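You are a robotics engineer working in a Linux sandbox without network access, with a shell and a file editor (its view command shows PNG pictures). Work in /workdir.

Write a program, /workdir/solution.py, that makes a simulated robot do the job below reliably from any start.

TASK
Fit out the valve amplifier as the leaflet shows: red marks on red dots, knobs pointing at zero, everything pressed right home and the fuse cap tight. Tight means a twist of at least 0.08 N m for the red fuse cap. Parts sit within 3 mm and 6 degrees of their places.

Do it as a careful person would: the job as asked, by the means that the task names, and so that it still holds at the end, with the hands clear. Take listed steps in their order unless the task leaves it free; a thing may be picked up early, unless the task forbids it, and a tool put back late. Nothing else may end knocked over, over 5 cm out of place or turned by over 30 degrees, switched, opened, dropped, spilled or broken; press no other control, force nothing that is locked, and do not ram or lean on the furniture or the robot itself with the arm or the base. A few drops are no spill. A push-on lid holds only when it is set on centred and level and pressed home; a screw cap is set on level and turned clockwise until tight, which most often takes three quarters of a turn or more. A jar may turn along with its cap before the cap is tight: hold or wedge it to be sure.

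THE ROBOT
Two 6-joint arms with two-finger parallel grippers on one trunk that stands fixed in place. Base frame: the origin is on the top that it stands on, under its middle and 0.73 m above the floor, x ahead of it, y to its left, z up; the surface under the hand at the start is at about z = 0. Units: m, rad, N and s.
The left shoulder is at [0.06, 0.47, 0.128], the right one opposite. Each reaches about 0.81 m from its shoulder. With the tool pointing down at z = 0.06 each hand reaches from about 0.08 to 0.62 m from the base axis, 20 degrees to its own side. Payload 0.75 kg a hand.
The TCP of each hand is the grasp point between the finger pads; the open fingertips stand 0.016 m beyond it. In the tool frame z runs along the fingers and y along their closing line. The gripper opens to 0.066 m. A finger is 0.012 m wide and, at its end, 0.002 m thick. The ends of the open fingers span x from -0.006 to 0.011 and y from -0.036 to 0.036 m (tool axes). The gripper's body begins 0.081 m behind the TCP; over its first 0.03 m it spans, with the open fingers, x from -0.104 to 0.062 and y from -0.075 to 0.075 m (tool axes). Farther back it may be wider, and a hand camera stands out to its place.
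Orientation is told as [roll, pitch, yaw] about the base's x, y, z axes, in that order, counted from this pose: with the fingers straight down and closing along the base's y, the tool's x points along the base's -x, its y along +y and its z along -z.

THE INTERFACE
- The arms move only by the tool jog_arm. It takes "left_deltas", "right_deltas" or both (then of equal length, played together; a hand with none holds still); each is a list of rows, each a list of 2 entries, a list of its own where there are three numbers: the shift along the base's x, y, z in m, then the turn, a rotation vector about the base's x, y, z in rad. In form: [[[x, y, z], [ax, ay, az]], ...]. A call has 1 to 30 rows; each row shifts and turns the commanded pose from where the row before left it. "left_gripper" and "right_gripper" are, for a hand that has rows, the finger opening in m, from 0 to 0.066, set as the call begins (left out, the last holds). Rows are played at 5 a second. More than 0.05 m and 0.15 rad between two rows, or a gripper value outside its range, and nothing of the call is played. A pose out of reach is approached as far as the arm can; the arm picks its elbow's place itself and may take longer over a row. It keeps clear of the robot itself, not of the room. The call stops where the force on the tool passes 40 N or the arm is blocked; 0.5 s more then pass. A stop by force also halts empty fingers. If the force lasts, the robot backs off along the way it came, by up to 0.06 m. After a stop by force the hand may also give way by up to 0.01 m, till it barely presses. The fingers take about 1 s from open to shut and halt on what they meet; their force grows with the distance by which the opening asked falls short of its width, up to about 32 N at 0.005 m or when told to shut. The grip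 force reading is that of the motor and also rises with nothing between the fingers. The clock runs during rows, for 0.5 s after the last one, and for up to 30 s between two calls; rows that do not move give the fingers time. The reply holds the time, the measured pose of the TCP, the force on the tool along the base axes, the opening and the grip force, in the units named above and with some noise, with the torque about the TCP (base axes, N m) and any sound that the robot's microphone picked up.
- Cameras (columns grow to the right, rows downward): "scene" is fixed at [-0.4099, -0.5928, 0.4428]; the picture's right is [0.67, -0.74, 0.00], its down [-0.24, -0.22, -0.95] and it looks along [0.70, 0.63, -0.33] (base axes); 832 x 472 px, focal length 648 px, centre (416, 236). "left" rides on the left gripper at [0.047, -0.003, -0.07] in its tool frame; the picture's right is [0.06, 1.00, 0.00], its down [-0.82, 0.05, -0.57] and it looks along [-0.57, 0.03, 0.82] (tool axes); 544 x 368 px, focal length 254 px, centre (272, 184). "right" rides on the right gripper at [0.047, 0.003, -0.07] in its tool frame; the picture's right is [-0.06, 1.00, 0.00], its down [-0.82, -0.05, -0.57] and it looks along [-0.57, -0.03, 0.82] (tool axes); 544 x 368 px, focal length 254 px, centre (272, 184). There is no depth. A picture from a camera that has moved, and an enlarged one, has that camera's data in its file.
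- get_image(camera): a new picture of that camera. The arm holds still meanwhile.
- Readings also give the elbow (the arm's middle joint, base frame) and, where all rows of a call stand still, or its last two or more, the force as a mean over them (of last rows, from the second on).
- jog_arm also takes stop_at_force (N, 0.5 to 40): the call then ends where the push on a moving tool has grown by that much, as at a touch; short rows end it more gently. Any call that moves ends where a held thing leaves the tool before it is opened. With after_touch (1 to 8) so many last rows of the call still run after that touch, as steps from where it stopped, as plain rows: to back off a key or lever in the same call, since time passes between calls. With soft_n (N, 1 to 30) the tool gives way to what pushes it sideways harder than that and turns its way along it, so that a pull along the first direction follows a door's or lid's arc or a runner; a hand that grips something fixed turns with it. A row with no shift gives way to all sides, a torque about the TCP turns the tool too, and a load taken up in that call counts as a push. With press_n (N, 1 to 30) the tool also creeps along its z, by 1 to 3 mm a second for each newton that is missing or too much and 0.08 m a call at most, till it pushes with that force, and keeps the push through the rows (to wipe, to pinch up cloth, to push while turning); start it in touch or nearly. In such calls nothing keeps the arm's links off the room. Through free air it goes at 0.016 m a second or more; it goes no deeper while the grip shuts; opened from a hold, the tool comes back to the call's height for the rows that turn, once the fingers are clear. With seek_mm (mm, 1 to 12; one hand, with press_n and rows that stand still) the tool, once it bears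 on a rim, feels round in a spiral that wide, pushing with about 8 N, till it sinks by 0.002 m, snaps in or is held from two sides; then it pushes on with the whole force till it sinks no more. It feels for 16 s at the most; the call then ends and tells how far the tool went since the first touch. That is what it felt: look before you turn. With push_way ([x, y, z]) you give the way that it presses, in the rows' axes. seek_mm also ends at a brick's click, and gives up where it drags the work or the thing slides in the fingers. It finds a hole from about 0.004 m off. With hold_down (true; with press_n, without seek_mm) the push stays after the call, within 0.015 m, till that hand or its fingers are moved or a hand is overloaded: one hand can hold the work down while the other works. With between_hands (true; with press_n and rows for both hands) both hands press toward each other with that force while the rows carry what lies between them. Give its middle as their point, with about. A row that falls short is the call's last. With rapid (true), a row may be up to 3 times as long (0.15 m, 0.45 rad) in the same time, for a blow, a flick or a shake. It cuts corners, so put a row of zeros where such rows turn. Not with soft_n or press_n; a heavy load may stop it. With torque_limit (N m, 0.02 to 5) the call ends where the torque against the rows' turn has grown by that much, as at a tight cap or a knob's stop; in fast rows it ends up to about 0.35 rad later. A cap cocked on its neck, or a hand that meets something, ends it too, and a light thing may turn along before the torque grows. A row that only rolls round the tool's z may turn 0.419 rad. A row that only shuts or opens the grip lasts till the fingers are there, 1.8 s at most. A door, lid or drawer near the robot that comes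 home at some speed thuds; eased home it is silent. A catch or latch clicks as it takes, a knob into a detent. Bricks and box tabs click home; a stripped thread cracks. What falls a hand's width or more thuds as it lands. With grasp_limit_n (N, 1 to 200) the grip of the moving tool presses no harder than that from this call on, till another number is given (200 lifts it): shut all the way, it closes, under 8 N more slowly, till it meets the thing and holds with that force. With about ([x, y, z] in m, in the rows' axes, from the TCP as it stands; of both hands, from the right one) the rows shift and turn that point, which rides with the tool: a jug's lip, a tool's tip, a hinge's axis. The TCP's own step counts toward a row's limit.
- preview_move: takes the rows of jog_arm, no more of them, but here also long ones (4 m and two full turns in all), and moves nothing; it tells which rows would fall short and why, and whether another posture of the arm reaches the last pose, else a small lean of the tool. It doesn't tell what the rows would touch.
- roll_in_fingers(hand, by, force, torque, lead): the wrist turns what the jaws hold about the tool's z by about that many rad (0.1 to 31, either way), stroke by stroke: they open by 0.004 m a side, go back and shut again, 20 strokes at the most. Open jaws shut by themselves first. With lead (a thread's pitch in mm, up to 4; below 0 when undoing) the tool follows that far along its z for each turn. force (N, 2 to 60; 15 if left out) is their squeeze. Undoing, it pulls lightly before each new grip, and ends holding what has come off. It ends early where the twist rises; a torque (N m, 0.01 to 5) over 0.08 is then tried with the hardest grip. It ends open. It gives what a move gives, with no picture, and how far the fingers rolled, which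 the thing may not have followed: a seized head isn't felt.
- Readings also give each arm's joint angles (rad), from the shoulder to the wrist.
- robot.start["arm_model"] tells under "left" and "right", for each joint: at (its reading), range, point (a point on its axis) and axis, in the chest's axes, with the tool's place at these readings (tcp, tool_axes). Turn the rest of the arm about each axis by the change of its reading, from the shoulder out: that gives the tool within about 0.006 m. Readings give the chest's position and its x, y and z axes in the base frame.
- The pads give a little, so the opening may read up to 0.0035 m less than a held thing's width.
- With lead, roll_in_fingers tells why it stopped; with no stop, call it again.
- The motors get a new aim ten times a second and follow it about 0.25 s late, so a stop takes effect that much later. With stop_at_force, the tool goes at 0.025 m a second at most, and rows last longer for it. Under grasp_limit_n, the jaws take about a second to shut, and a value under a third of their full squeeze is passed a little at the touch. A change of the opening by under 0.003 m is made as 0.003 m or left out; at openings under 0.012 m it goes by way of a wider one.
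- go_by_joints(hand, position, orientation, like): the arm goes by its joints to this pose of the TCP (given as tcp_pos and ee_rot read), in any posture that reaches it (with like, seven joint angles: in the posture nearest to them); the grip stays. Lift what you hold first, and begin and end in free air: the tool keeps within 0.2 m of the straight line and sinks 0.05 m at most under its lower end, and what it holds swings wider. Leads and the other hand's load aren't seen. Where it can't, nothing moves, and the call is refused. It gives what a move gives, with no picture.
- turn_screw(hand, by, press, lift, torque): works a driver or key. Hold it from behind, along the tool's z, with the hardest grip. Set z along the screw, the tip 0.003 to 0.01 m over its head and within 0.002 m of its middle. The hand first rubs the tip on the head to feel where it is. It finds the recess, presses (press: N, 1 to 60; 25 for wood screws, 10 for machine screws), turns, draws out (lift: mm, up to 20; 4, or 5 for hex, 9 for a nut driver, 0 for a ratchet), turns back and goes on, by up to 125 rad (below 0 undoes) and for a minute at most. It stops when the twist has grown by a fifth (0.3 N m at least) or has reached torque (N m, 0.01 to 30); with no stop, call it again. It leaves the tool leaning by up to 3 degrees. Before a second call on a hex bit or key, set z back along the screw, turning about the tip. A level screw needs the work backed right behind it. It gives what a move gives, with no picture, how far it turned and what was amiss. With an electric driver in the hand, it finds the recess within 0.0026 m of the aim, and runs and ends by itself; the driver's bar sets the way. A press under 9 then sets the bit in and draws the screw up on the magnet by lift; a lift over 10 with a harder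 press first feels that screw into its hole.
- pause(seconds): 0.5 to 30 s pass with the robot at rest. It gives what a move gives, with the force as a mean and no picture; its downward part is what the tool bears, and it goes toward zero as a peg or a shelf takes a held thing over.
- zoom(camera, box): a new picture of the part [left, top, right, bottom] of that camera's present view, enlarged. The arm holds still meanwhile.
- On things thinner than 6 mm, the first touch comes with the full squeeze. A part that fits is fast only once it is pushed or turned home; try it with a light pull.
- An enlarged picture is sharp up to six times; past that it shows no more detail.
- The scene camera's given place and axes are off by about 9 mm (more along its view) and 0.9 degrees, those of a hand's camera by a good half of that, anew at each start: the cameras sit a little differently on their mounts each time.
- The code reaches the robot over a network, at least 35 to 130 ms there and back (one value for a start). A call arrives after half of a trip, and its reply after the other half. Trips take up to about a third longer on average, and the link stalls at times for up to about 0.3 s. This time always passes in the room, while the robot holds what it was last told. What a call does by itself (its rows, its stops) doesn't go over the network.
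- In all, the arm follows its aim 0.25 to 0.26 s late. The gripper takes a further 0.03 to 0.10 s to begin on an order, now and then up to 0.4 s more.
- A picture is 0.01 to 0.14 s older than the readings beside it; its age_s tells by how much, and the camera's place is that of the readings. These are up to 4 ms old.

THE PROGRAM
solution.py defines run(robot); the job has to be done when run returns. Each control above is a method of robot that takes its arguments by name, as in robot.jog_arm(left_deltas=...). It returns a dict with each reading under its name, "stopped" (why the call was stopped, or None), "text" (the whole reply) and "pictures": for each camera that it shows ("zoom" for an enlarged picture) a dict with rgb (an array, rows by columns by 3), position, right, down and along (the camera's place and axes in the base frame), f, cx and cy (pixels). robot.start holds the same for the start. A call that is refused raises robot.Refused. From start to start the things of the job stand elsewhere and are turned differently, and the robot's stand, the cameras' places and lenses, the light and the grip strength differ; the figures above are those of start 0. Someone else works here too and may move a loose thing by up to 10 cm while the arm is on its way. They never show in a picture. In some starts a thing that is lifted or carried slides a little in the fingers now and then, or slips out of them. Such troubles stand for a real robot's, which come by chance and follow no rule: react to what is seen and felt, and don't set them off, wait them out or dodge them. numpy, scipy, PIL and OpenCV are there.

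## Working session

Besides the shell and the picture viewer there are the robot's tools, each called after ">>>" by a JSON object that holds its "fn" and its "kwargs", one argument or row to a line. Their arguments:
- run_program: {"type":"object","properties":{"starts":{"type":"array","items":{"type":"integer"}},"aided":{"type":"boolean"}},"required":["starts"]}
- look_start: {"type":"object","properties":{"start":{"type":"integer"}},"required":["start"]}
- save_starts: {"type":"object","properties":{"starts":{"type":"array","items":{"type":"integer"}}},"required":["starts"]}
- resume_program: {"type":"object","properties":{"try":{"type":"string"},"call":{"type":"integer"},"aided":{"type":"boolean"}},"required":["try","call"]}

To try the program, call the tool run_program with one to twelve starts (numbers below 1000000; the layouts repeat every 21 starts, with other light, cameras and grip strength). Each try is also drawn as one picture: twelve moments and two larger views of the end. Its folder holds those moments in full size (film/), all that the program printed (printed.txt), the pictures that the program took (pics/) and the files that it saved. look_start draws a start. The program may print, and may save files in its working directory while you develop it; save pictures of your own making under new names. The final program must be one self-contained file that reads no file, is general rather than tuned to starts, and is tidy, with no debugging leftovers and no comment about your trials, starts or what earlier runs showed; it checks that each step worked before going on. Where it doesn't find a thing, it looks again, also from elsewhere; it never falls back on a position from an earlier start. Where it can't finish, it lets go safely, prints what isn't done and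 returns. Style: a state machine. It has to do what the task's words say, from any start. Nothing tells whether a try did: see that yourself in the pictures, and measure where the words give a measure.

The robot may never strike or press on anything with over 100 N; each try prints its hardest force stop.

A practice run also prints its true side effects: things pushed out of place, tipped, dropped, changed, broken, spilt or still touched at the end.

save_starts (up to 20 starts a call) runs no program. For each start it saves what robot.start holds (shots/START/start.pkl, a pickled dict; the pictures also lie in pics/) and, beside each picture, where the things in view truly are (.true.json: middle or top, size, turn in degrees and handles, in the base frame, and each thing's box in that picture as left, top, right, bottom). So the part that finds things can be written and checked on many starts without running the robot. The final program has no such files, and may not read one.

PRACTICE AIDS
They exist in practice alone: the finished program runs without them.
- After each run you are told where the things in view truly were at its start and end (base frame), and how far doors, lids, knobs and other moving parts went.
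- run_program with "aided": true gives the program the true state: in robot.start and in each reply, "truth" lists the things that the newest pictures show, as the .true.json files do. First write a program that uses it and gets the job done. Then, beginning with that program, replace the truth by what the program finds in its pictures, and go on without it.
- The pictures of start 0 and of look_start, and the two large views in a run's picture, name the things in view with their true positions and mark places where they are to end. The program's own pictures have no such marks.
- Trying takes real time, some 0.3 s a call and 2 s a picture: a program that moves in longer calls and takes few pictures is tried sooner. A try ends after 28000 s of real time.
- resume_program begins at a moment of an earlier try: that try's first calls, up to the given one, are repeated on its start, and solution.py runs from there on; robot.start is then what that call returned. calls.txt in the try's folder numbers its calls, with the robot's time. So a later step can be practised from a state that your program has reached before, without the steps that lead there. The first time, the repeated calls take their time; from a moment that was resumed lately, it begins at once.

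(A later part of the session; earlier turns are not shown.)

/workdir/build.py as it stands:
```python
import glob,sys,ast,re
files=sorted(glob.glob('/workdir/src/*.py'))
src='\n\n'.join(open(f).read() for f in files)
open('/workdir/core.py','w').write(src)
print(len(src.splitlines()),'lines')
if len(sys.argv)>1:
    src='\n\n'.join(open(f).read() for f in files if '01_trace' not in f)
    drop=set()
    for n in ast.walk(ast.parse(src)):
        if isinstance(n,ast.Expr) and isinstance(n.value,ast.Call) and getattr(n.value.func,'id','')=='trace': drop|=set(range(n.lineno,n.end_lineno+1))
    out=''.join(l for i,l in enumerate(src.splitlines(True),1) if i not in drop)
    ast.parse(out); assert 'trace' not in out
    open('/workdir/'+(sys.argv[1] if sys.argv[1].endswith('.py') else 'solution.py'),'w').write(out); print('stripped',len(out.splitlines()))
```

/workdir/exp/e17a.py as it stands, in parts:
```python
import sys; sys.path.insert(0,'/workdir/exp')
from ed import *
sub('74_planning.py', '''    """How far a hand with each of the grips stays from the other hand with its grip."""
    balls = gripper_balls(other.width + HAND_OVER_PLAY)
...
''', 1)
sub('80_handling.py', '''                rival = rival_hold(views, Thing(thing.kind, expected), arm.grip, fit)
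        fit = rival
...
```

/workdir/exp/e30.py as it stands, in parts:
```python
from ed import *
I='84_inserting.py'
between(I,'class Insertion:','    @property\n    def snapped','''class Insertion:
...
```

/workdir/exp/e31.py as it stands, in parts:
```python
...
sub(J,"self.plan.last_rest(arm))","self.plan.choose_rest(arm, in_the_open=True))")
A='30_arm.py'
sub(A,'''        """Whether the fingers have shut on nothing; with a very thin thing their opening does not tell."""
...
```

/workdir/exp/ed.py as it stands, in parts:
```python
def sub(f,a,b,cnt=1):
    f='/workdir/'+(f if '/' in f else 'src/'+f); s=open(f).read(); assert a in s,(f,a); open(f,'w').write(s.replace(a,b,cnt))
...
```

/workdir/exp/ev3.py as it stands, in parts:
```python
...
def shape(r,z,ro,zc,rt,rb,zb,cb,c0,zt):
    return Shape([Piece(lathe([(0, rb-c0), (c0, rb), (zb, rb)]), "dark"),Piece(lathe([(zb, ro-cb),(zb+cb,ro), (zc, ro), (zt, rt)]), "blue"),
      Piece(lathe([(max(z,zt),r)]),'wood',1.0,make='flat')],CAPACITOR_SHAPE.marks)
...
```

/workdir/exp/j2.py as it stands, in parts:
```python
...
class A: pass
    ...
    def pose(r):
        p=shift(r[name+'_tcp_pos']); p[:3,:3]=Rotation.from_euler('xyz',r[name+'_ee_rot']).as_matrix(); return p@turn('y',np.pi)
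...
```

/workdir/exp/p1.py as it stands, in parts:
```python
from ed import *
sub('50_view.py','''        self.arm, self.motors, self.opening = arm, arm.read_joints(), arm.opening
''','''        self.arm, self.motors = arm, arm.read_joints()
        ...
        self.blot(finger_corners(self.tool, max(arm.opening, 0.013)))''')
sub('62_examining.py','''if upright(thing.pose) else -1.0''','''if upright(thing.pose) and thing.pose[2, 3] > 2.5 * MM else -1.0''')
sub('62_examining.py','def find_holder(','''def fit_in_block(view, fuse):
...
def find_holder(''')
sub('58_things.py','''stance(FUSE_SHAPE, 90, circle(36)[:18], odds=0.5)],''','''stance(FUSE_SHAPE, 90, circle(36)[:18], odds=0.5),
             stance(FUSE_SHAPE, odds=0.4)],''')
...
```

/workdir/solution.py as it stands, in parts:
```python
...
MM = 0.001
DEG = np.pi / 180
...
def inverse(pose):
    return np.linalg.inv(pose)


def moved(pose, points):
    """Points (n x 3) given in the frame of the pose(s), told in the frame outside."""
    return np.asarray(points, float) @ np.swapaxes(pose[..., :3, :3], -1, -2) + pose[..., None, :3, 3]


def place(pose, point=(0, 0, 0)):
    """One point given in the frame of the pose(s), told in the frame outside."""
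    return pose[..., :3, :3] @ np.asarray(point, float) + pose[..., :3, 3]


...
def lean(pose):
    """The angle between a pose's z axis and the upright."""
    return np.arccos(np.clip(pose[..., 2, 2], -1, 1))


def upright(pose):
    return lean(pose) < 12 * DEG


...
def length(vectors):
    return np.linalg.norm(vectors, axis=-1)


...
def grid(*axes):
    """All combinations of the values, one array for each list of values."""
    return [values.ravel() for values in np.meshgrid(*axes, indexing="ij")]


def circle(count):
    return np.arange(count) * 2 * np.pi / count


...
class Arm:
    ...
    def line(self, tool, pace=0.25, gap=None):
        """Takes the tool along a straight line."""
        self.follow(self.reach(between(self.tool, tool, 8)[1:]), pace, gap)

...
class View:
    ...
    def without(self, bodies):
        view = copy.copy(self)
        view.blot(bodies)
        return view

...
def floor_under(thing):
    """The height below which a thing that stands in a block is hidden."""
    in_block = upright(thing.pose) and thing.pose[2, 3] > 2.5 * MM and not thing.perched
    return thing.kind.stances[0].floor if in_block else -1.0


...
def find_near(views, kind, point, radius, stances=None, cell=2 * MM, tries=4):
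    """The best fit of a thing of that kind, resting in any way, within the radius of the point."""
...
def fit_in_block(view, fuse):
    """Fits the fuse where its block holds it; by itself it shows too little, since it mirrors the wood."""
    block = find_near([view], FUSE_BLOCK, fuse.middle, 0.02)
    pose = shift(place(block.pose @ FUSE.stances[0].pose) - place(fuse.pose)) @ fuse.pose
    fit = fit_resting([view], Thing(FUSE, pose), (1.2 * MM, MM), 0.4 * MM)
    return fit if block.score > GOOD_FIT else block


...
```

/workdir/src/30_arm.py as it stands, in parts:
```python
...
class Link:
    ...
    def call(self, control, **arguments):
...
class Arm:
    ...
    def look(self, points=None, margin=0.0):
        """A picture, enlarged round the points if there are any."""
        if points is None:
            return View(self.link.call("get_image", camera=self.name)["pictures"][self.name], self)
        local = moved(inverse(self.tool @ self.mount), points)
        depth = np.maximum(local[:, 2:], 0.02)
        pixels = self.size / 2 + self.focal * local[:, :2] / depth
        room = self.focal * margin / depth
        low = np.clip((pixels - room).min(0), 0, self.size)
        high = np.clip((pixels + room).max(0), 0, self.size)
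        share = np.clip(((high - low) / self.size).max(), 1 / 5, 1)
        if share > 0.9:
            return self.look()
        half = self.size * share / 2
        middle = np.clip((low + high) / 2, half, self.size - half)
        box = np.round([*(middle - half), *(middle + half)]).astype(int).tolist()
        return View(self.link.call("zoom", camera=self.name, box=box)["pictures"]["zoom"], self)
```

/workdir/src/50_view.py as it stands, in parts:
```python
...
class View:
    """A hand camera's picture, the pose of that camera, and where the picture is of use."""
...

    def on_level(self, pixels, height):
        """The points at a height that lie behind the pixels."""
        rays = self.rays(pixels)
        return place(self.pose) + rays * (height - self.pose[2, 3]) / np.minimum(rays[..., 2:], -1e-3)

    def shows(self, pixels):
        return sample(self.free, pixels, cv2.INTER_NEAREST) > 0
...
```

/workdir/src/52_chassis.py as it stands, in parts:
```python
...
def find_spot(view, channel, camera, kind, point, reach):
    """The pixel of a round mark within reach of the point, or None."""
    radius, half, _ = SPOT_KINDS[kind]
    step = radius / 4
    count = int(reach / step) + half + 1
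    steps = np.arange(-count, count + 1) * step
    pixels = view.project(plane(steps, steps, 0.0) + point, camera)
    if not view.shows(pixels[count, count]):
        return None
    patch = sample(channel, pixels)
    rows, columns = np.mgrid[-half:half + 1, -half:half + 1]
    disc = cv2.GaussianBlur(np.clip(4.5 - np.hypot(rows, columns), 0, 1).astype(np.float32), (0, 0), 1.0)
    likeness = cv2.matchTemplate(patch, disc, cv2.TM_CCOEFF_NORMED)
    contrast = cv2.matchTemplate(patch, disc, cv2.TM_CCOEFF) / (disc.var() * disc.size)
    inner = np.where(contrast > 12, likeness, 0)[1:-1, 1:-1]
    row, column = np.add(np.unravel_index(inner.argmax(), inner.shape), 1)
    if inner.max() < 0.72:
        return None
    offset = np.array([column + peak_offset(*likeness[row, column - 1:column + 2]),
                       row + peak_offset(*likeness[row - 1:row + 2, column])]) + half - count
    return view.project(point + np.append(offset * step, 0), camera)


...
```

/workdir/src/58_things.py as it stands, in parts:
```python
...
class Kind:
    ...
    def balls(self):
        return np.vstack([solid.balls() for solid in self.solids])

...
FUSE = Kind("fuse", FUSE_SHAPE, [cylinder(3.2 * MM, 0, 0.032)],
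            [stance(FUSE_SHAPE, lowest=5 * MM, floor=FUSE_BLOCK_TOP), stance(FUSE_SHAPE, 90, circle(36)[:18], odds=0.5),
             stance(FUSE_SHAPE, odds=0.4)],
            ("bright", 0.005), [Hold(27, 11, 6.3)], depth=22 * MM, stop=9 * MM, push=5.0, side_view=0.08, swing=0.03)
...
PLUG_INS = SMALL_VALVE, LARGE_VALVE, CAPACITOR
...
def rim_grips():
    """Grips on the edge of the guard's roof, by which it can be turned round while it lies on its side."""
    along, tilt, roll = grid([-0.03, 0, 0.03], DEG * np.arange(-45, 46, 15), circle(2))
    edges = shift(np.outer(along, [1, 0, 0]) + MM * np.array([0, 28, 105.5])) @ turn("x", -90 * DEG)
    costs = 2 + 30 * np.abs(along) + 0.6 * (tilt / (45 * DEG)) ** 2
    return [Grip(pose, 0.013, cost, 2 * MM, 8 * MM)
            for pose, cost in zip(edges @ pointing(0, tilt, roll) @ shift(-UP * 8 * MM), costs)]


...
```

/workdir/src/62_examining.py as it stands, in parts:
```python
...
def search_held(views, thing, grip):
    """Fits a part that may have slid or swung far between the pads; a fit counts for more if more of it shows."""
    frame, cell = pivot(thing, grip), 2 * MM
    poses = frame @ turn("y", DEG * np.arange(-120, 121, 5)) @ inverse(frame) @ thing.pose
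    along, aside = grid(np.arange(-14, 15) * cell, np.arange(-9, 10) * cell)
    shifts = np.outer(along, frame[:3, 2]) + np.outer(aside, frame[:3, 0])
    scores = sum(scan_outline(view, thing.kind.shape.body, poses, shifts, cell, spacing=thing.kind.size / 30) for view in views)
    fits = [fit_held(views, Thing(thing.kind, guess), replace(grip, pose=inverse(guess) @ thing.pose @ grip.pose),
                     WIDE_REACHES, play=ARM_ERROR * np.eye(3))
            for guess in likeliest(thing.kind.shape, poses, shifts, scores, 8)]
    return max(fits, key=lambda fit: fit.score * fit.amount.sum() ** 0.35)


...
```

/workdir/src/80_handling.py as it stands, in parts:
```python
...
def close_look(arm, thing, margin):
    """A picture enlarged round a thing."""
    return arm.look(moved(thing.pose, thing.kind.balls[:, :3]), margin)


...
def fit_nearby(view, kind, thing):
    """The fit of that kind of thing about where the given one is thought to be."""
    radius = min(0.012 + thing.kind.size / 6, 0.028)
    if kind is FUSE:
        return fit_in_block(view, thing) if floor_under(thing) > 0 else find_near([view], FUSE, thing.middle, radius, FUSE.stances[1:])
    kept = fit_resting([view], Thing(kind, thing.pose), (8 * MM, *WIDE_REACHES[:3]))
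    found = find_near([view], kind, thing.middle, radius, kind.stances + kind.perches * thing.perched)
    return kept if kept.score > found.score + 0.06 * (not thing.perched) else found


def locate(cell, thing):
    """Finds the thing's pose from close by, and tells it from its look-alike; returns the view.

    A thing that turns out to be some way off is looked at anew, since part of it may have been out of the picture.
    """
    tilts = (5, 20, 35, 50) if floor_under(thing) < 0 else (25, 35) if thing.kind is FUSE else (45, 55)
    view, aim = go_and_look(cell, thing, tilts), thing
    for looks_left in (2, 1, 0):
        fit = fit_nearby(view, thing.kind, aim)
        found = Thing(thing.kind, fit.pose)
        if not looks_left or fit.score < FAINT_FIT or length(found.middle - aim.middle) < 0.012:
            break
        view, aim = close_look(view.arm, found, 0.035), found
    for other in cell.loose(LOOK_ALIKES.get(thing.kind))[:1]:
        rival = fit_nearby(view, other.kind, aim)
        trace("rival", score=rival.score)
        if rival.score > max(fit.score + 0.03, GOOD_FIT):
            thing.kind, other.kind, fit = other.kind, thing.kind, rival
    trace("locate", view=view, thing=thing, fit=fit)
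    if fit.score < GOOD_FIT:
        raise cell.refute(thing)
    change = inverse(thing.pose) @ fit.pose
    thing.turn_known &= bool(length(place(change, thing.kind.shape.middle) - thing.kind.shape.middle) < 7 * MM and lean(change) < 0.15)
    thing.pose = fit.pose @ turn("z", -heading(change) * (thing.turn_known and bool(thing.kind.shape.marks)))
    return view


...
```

```bash
cd /workdir; cat > exp/e17b.py <<'EOF'
import sys; sys.path.insert(0,'/workdir/exp')
from ed import *
sub('50_view.py', '''    def on_level(self, pixels, height):
        """The points at a height that lie behind the pixels."""
        rays = self.rays(pixels)
        return place(self.pose) + rays * (height - self.pose[2, 3]) / np.minimum(rays[..., 2:], -1e-3)

''', '', 1)
sub('62_examining.py', '''    along, aside = grid(np.arange(-14, 15) * cell, np.arange(-9, 10) * cell)
    shifts = np.outer(along, frame[:3, 2])''', '''    lengthwise, aside = grid(np.arange(-14, 15) * cell, np.arange(-9, 10) * cell)
    shifts = np.outer(lengthwise, frame[:3, 2])''', 1)
sub('58_things.py', '''    along, tilt, roll = grid([-0.03, 0, 0.03]''', '''    aside, tilt, roll = grid([-0.03, 0, 0.03]''', 1)
sub('58_things.py', '''np.outer(along, [1, 0, 0])''', '''np.outer(aside, [1, 0, 0])''', 1)
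sub('58_things.py', '''30 * np.abs(along)''', '''30 * np.abs(aside)''', 1)
sub('52_chassis.py', '''    contrast = cv2.matchTemplate(patch, disc, cv2.TM_CCOEFF) / (disc.var() * disc.size)
    inner = np.where(contrast > 12''', '''    strength = cv2.matchTemplate(patch, disc, cv2.TM_CCOEFF) / (disc.var() * disc.size)
    inner = np.where(strength > 12''', 1)
sub('30_arm.py', '''        box = np.round([*(middle - half), *(middle + half)]).astype(int).tolist()
        return View(self.link.call("zoom", camera=self.name, box=box)''', '''        corners = np.round([*(middle - half), *(middle + half)]).astype(int).tolist()
        return View(self.link.call("zoom", camera=self.name, box=corners)''', 1)
EOF
python3 exp/e17b.py; python3 build.py x; awk 'length>128 {print FILENAME": "FNR": "$0}' solution.py; sed -n 978,1190p solution.py
```

```text
3244 lines
stripped 3208
solution.py: 1358: CAPACITOR = plug_in("capacitor", CAPACITOR_SHAPE, 0.0168, 0.062, 90, "blue", [(24, 33.6, 0.4, 12), (33, 33.6, 0, 12), (46, 33.6, 0.2, 12)])
solution.py: 1408:         usual = [place(rest.pose, self.kind.shape.middle)[2] for rest in self.kind.stances if upright(rest.pose) == upright(self.pose)]
solution.py: 2121:     """The arm, the hook and the shift for a lying part that is too hemmed in to be taken; None if there is no need or no way."""
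solution.py: 2149:     x, y, z, azimuth, tilt, roll = grid([0.22, 0.32], [-0.08, 0, 0.08], [0.24], circle(12), DEG * np.arange(10, 91, 20), circle(12))
solution.py: 2309:         return fit_in_block(view, thing) if floor_under(thing) > 0 else find_near([view], FUSE, thing.middle, radius, FUSE.stances[1:])
solution.py: 2335:     thing.turn_known &= bool(length(place(change, thing.kind.shape.middle) - thing.kind.shape.middle) < 7 * MM and lean(change) < 0.15)
solution.py: 2522:     view = close_look(arm, block, 0.01).without([body for thing in cell.things if thing.kind in PLUG_INS for body in thing.bodies])
solution.py: 2664:         points = np.vstack([moved(self.chassis, [*self.near_spots, place(self.home)]), moved(self.thing.pose, self.kind.balls[:, :3])])
# ------------------------------------------------------------------------------------------------
# What the things look like. Each is a set of convex pieces, sizes in mm. A part's frame has z up
# and its mark toward -y, and its origin in the face that it sits on when it is home.
# ------------------------------------------------------------------------------------------------

# How a piece differs from what is round it, as weights of log R, G and B; None: in any way.
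LOOKS = {"dark": (0.0, -0.5, -0.5), "bright": (0.4, 0.4, 0.2), "red": (0.7, -0.7, 0.0),
         "blue": (-0.7, 0.0, 0.7), "wood": (1.0, 0.0, -1.0), "cream": (1.1, 1.1, -1.7), "any": None}


class Piece:
    """A solid piece hides all behind it, a glass one only the solid pieces, a flat one nothing."""

    def __init__(self, corners, look, weight=1.0, make="solid"):
        self.corners, self.look, self.weight, self.make = MM * np.array(corners, float), look, weight, make
        if make != "flat":
            self.faces = np.unique(ConvexHull(self.corners).equations.round(6), axis=0)

    def hides(self, eye, points):
        """Whether the piece lies between the eye and each of the points."""
        start = self.faces[:, :3] @ eye + self.faces[:, 3] + 0.15 * MM
        slope = (points - eye) @ self.faces[:, :3].T
        share = -start / np.where(slope == 0, 1e-12, slope)
        return np.where(slope < 0, share, 0).max(1) < np.where(slope >= 0, share, 1).min(1).clip(max=1)


def pins(places, depth=16, radius=1.55):
    return [Piece(lathe([(-depth, 0.6), (1.1 - depth, radius), (0, radius)], *place / MM, sides=12), "any", 0.7)
            for place in places]


def red_rib(radius, bottom, top):
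    return Piece(brick((-2.4, 2.4), (-radius - 0.55, -radius + 0.25), (bottom, top)), "red", 3.0)


def mica(height):
    return Piece(lathe([(height - 0.35, 11), (height + 0.35, 11)]), "bright", 0.7, make="flat")


def glass(profile):
    return Piece(lathe(profile), "any", 0.4, "glass")


@dataclass(eq=False)
class Shape:
    """The body looks the same all round its z axis, if there are marks; the marks tell its turn."""
    body: list
    marks: list = field(default_factory=list)

    @property
    def pieces(self):
        return self.body + self.marks

    @cached_property
    def corners(self):
        return np.vstack([piece.corners for piece in self.pieces])

    @cached_property
    def middle(self):
        return (self.corners.min(0) + self.corners.max(0)) / 2


def knob_shape(radius):
    return Shape([Piece(lathe([(0, radius + 1.7), (2.5, radius + 1.7)]), "cream"),
                  Piece(lathe([(2.5, radius), (17.8, radius), (19, radius - 1.2)]), "cream", 0.7),
                  Piece(lathe([(19, radius - 1.2)]), "bright", make="flat")],
                 [Piece(brick((-0.8, 0.8), (-radius + 0.5, -1), (19, 19.15)), "dark", 3.0),
                  Piece(brick((-0.8, 0.8), (-radius - 0.3, -radius), (3, 18)), "dark", 2.0)])


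def guard_shape():
    feet = [(-77, -28), (77, -28), (77, 28), (-77, 28)]
    return Shape([Piece(rod((*foot, 0), (*foot, 104.5), 3.5).corners, "dark") for foot in feet]
                 + [Piece(rod((*a, z), (*b, z), 1.8).corners, "dark", 0.5) for a, b in zip(feet, feet[1:] + feet[:1])
                    for z in (26, 52, 78)]
                 + [Piece(brick((-81, 81), (-31.5, 31.5), (104.5, 106.5)), "dark"),
                    Piece(brick((-24, 24), (-6, 6), (118, 132)), "wood", 3.0)]
                 + [Piece(brick((x - 3, x + 3), (-23, 23), (106.5,)), "bright", 0.5, make="flat")
                    for x in np.arange(-5.5, 6) * 11.85]
                 + pins(MM * np.array(feet), 11, 2.0))


VALVE_BASE = Piece(lathe([(0, 14.8), (0.5, 15.3), (20, 15.3)]), "dark", 1.5)
SMALL_VALVE_SHAPE = Shape([VALVE_BASE, glass([(20, 14), (24, 14.5), (62, 14.5), (69, 11), (73, 3)]), mica(30.8), mica(54)],
                          [red_rib(15.3, 1.7, 13.3), *pins(VALVE_PINS)])
LARGE_VALVE_SHAPE = Shape([VALVE_BASE, glass([(20, 14.3), (47, 18.8), (55, 19.4), (64, 16.8), (72, 13)]),
                           glass([(72, 13), (81, 12.5), (88, 8), (90, 2)]), mica(31), mica(72)],
                          [red_rib(15.3, 1.7, 13.3), *pins(VALVE_PINS)])
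CAPACITOR_SHAPE = Shape([Piece(lathe([(0, 14.7), (0.8, 15.5), (13.8, 15.5)]), "dark"),
                         Piece(lathe([(13.8, 16.4), (14.3, 16.9), (60.5, 16.9), (62, 15.5)]), "blue"),
                         Piece(lathe([(62, 13.5)]), "wood", make="flat")],
                        [red_rib(15.5, 1, 13), *pins(CAPACITOR_PINS)])
FUSE_SHAPE = Shape([Piece(lathe([(bottom, radius), (top, radius)], sides=16), "any")
                    for bottom, top, radius in ((0, 6, 3.15), (6, 26, 2.9), (26, 32, 3.15))]
                   + [Piece(lathe([(end, 2.7)], sides=16), "any", make="flat") for end in (0, 32)])
CAP_SHAPE = Shape([Piece(lathe([(0, 10.8), (20.5, 10.8), (22, 9.5)]), "red")])
LARGE_KNOB_SHAPE, SMALL_KNOB_SHAPE, GUARD_SHAPE = knob_shape(15.8), knob_shape(10.8), guard_shape()

BLOCK_TOP, FUSE_BLOCK_TOP = 21 * MM, 16 * MM
BLOCK_HOLES = MM * np.array([[x, y, 21] for x in (-33, 33) for y in (-33, 33)])
VALVE_BLOCK_SHAPE = Shape([Piece(brick((-62, 62), (-62, 62), (0, 21)), "wood")]
                          + [Piece(lathe([(21, 12)], x, y), "dark", make="flat") for x, y, _ in BLOCK_HOLES / MM])
FUSE_BLOCK_SHAPE = Shape([Piece(brick((-20, 20), (-20, 20), (0, 16)), "wood"),
                          Piece(brick((-20, 20), (-20, 20), (16,)), "bright", make="flat")])
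HOLDER_SHAPE = Shape([Piece(lathe([(0, 10), (5, 10)]), "dark"), Piece(lathe([(5, 6.5), (11, 6.5)]), "any")])
LEAFLET_SHAPE = Shape([Piece([[x, y, z] for x in (-210, 210) for y, z in ((-96, 2), (96, 265))], "bright", make="flat")])


# ------------------------------------------------------------------------------------------------
# Fitting a shape's outlines to the edges in pictures
# ------------------------------------------------------------------------------------------------

CLEAR_EDGE = 0.12


@dataclass
class Outline:
    """Points on the outlines of pieces: in the room, in the picture, and their outward normals."""
    points: np.ndarray
    pixels: np.ndarray
    normals: np.ndarray
    owners: np.ndarray


def outline(view, pieces, pose, spacing, hiders=None, floor=-1.0):
    """The outlines that the view can show of the pieces, but for what lies below the floor."""
    camera = inverse(pose) @ view.pose
    points, normals, owners = [], [], []
    for index, piece in enumerate(pieces):
        ring = cv2.convexHull(view.project(piece.corners, camera).astype(np.float32), returnPoints=False).ravel()
        ring = np.append(ring, ring[0])
        rays = (piece.corners[ring] - place(camera)) @ camera[:3, :3]
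        sides = np.cross(rays[1:], rays[:-1])
        run = np.concatenate([[0], np.cumsum(2 * length(sides) / length(rays[1:] + rays[:-1]) + 1e-9)])
        count = max(4, int(run[-1] / spacing))
        marks = (np.arange(count) + 0.5) * run[-1] / count
        side = np.searchsorted(run, marks) - 1
        share = ((marks - run[side]) / (run[side + 1] - run[side]))[:, None]
        points.append(piece.corners[ring[side]] * (1 - share) + piece.corners[ring[side + 1]] * share)
        normals.append(unit(sides[side, :2]))
        owners.append(np.full(count, index))
    points, normals, owners = np.vstack(points), np.vstack(normals), np.concatenate(owners)
    placed = moved(pose, points)
    pixels = view.project(placed)
    seen = view.shows(pixels) & (placed[:, 2] > floor)
    solid = np.array([piece.make == "solid" for piece in pieces])[owners]
    for piece in pieces if hiders is None else hiders:
        exposed = seen & solid if piece.make == "glass" else seen
        if piece.make != "flat" and exposed.any():
            seen[exposed] = ~piece.hides(place(camera), points[exposed])
    return Outline(placed[seen], pixels[seen], normals[seen], owners[seen])


def contrast(pieces, owners, drops):
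    """How well the changes of log colour from inside to outside (n x ... x 3) suit each piece's look."""
    weights = np.float32([LOOKS[piece.look] or (0, 0, 0) for piece in pieces])[owners]
    weights = weights.reshape(len(owners), *[1] * (drops.ndim - 2), 3)
    return np.where(weights.any(-1), (drops * weights).sum(-1), length(drops) * 0.7)


def edge_candidates(view, pieces, line, reach):
    """For each outline point the strongest few edges across it: their distances (m) and strengths."""
    scale = view.focal / np.maximum((line.points - place(view.pose)) @ view.pose[:3, 2], 0.02)
    step = max(0.7, np.median(scale) * reach / 14)
    count = max(int(np.median(scale) * reach / step), 1) + 4
    steps = np.arange(-count, count + 1) * step
    across = line.pixels[:, None] + steps[:, None] * line.normals[:, None]
    along = line.normals[:, None, ::-1] * [-1, 1] * np.maximum(1, 0.4 * MM * scale)[:, None, None]
    profile = sum(sample(view.logs(step * 0.7), across + k * along) for k in (-1, 0, 1)) / 3
    drops = (profile[:, :-4] + 2 * profile[:, 1:-3] - 2 * profile[:, 3:-1] - profile[:, 4:]) / 3
    response = contrast(pieces, line.owners, drops) * view.shows_well(across[:, 2:-2])
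    before, at, after = response[:, :-2], response[:, 1:-1], response[:, 2:]
    strength = np.where((at > before) & (at >= after) & (at > 0), at ** 2 / (at ** 2 + CLEAR_EDGE ** 2), 0)
    offsets = (steps[3:-3] + peak_offset(before, at, after) * step) / scale[:, None]
    best = np.argsort(-strength, 1)[:, :5]
    return np.take_along_axis(offsets, best, 1), np.take_along_axis(strength, best, 1), scale


@dataclass
class Fit:
    """A fitted pose; support tells for each piece what share of its outline lay on edges."""
    pose: np.ndarray
    score: float = 0.0
    support: np.ndarray = None
    amount: np.ndarray = None
    drift: np.ndarray = None


def fit_outlines(views, pieces, pose, frame, doubt, reaches, floor=-1.0, start=None, play=np.zeros((3, 3))):
    """Fits the pieces to the views' edges.

    The pose is what is expected, within doubt (six numbers, in the frame); the search begins at
    start, or there, and reaches less far in each round. All views but the first may have drifted
    together, by about the play's columns.
    """
    x, doubt = np.zeros(9), np.array([*doubt, 1, 1, 1])
    if start is not None:
        x[:6] = numbers(inverse(frame) @ start @ inverse(pose) @ frame)
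    weights = np.array([piece.weight for piece in pieces])
    spacing = max(1.2 * MM, length(np.ptp(np.vstack([piece.corners for piece in pieces]), axis=0)) / 60)
    for reach in reaches:
        current = frame @ motion(x)
        rows = []
        for index, view in enumerate(views):
            view = view.taken_from(shift(play @ x[6:]) @ view.pose) if index else view
            line = outline(view, pieces, current @ inverse(frame) @ pose, spacing, floor=floor)
            if len(line.owners) >= 4:
                offsets, strengths, scale = edge_candidates(view, pieces, line, reach)
                local = moved(inverse(current), line.points)
                nudged = [view.project(moved(frame @ motion(x[:6] + 1e-5 * nudge), local)) for nudge in np.eye(6)]
                slopes = np.einsum("knd,nd->nk", nudged - line.pixels, line.normals) / 1e-5 / scale[:, None]
                slopes = np.hstack([slopes, -slopes[:, :3] @ frame[:3, :3].T @ play * (index > 0)])
                rows.append((offsets, strengths, slopes, line.owners, np.maximum(0.2 * MM, 0.6 / scale)))
```

```bash
cd /workdir; cat > exp/e17c.py <<'EOF'
import sys; sys.path.insert(0,'/workdir/exp')
from ed import *
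sub('58_things.py', '''0.062, 90, "blue", [(24,''', '''0.062, 90, "blue",
                    [(24,''', 1)
sub('58_things.py', '''[2] for rest in self.kind.stances if upright(rest.pose) == upright(self.pose)]''', '''[2] for rest in self.kind.stances
                 if upright(rest.pose) == upright(self.pose)]''', 1)
sub('74_planning.py', '''"""The arm, the hook and the shift for a lying part that is too hemmed in to be taken; None if there is no need or no way."""''',
 '''"""The arm, the hook and the shift for a lying part that is too hemmed in; None if there is no need or no way."""''', 1)
sub('74_planning.py', '''[0.24], circle(12), DEG * np.arange(10, 91, 20), circle(12))''', '''[0.24],
                                        circle(12), DEG * np.arange(10, 91, 20), circle(12))''', 1)
sub('80_handling.py', '''    if kind is FUSE:
        return fit_in_block(view, thing) if floor_under(thing) > 0 else find_near([view], FUSE, thing.middle, radius, FUSE.stances[1:])
''', '''    if kind is FUSE and floor_under(thing) > 0:
        return fit_in_block(view, thing)
    if kind is FUSE:
        return find_near([view], FUSE, thing.middle, radius, FUSE.stances[1:])
''', 1)
sub('80_handling.py', '''    change = inverse(thing.pose) @ fit.pose
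    thing.turn_known &= bool(length(place(change, thing.kind.shape.middle) - thing.kind.shape.middle) < 7 * MM and lean(change) < 0.15)
''', '''    change, middle = inverse(thing.pose) @ fit.pose, thing.kind.shape.middle
    thing.turn_known &= bool(length(place(change, middle) - middle) < 7 * MM and lean(change) < 0.15)
''', 1)
sub('80_handling.py', '''    view = close_look(arm, block, 0.01).without([body for thing in cell.things if thing.kind in PLUG_INS for body in thing.bodies])
''', '''    parts = [body for thing in cell.things if thing.kind in PLUG_INS for body in thing.bodies]
    view = close_look(arm, block, 0.01).without(parts)
''', 1)
sub('84_inserting.py', '''place(self.home)]), moved(self.thing.pose, self.kind.balls[:, :3])])''', '''place(self.home)]),
                            moved(self.thing.pose, self.kind.balls[:, :3])])''', 1)
sub('56_fitting.py', '''    along = line.normals[:, None, ::-1]''', '''    onward = line.normals[:, None, ::-1]''', 1)
sub('56_fitting.py', '''across + k * along)''', '''across + k * onward)''', 1)
EOF
python3 exp/e17c.py; python3 build.py x; python3 exp/lint.py; python3 -c "import solution" && cp solution.py bak/solution_045.py && cp -r src bak/src_1130
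```

```text
3251 lines
stripped 3215
long lines 0 128
2995 print(f"{self.state.name}: {setback}")
3162 print(f"Not done: the {kind.name} stands {error[2, 3] / MM:.0f} mm proud.")
3200 print("Not done: " + ", ".join(step.kind.name for step in self.steps) if self.steps else "All parts are fitted.")
```

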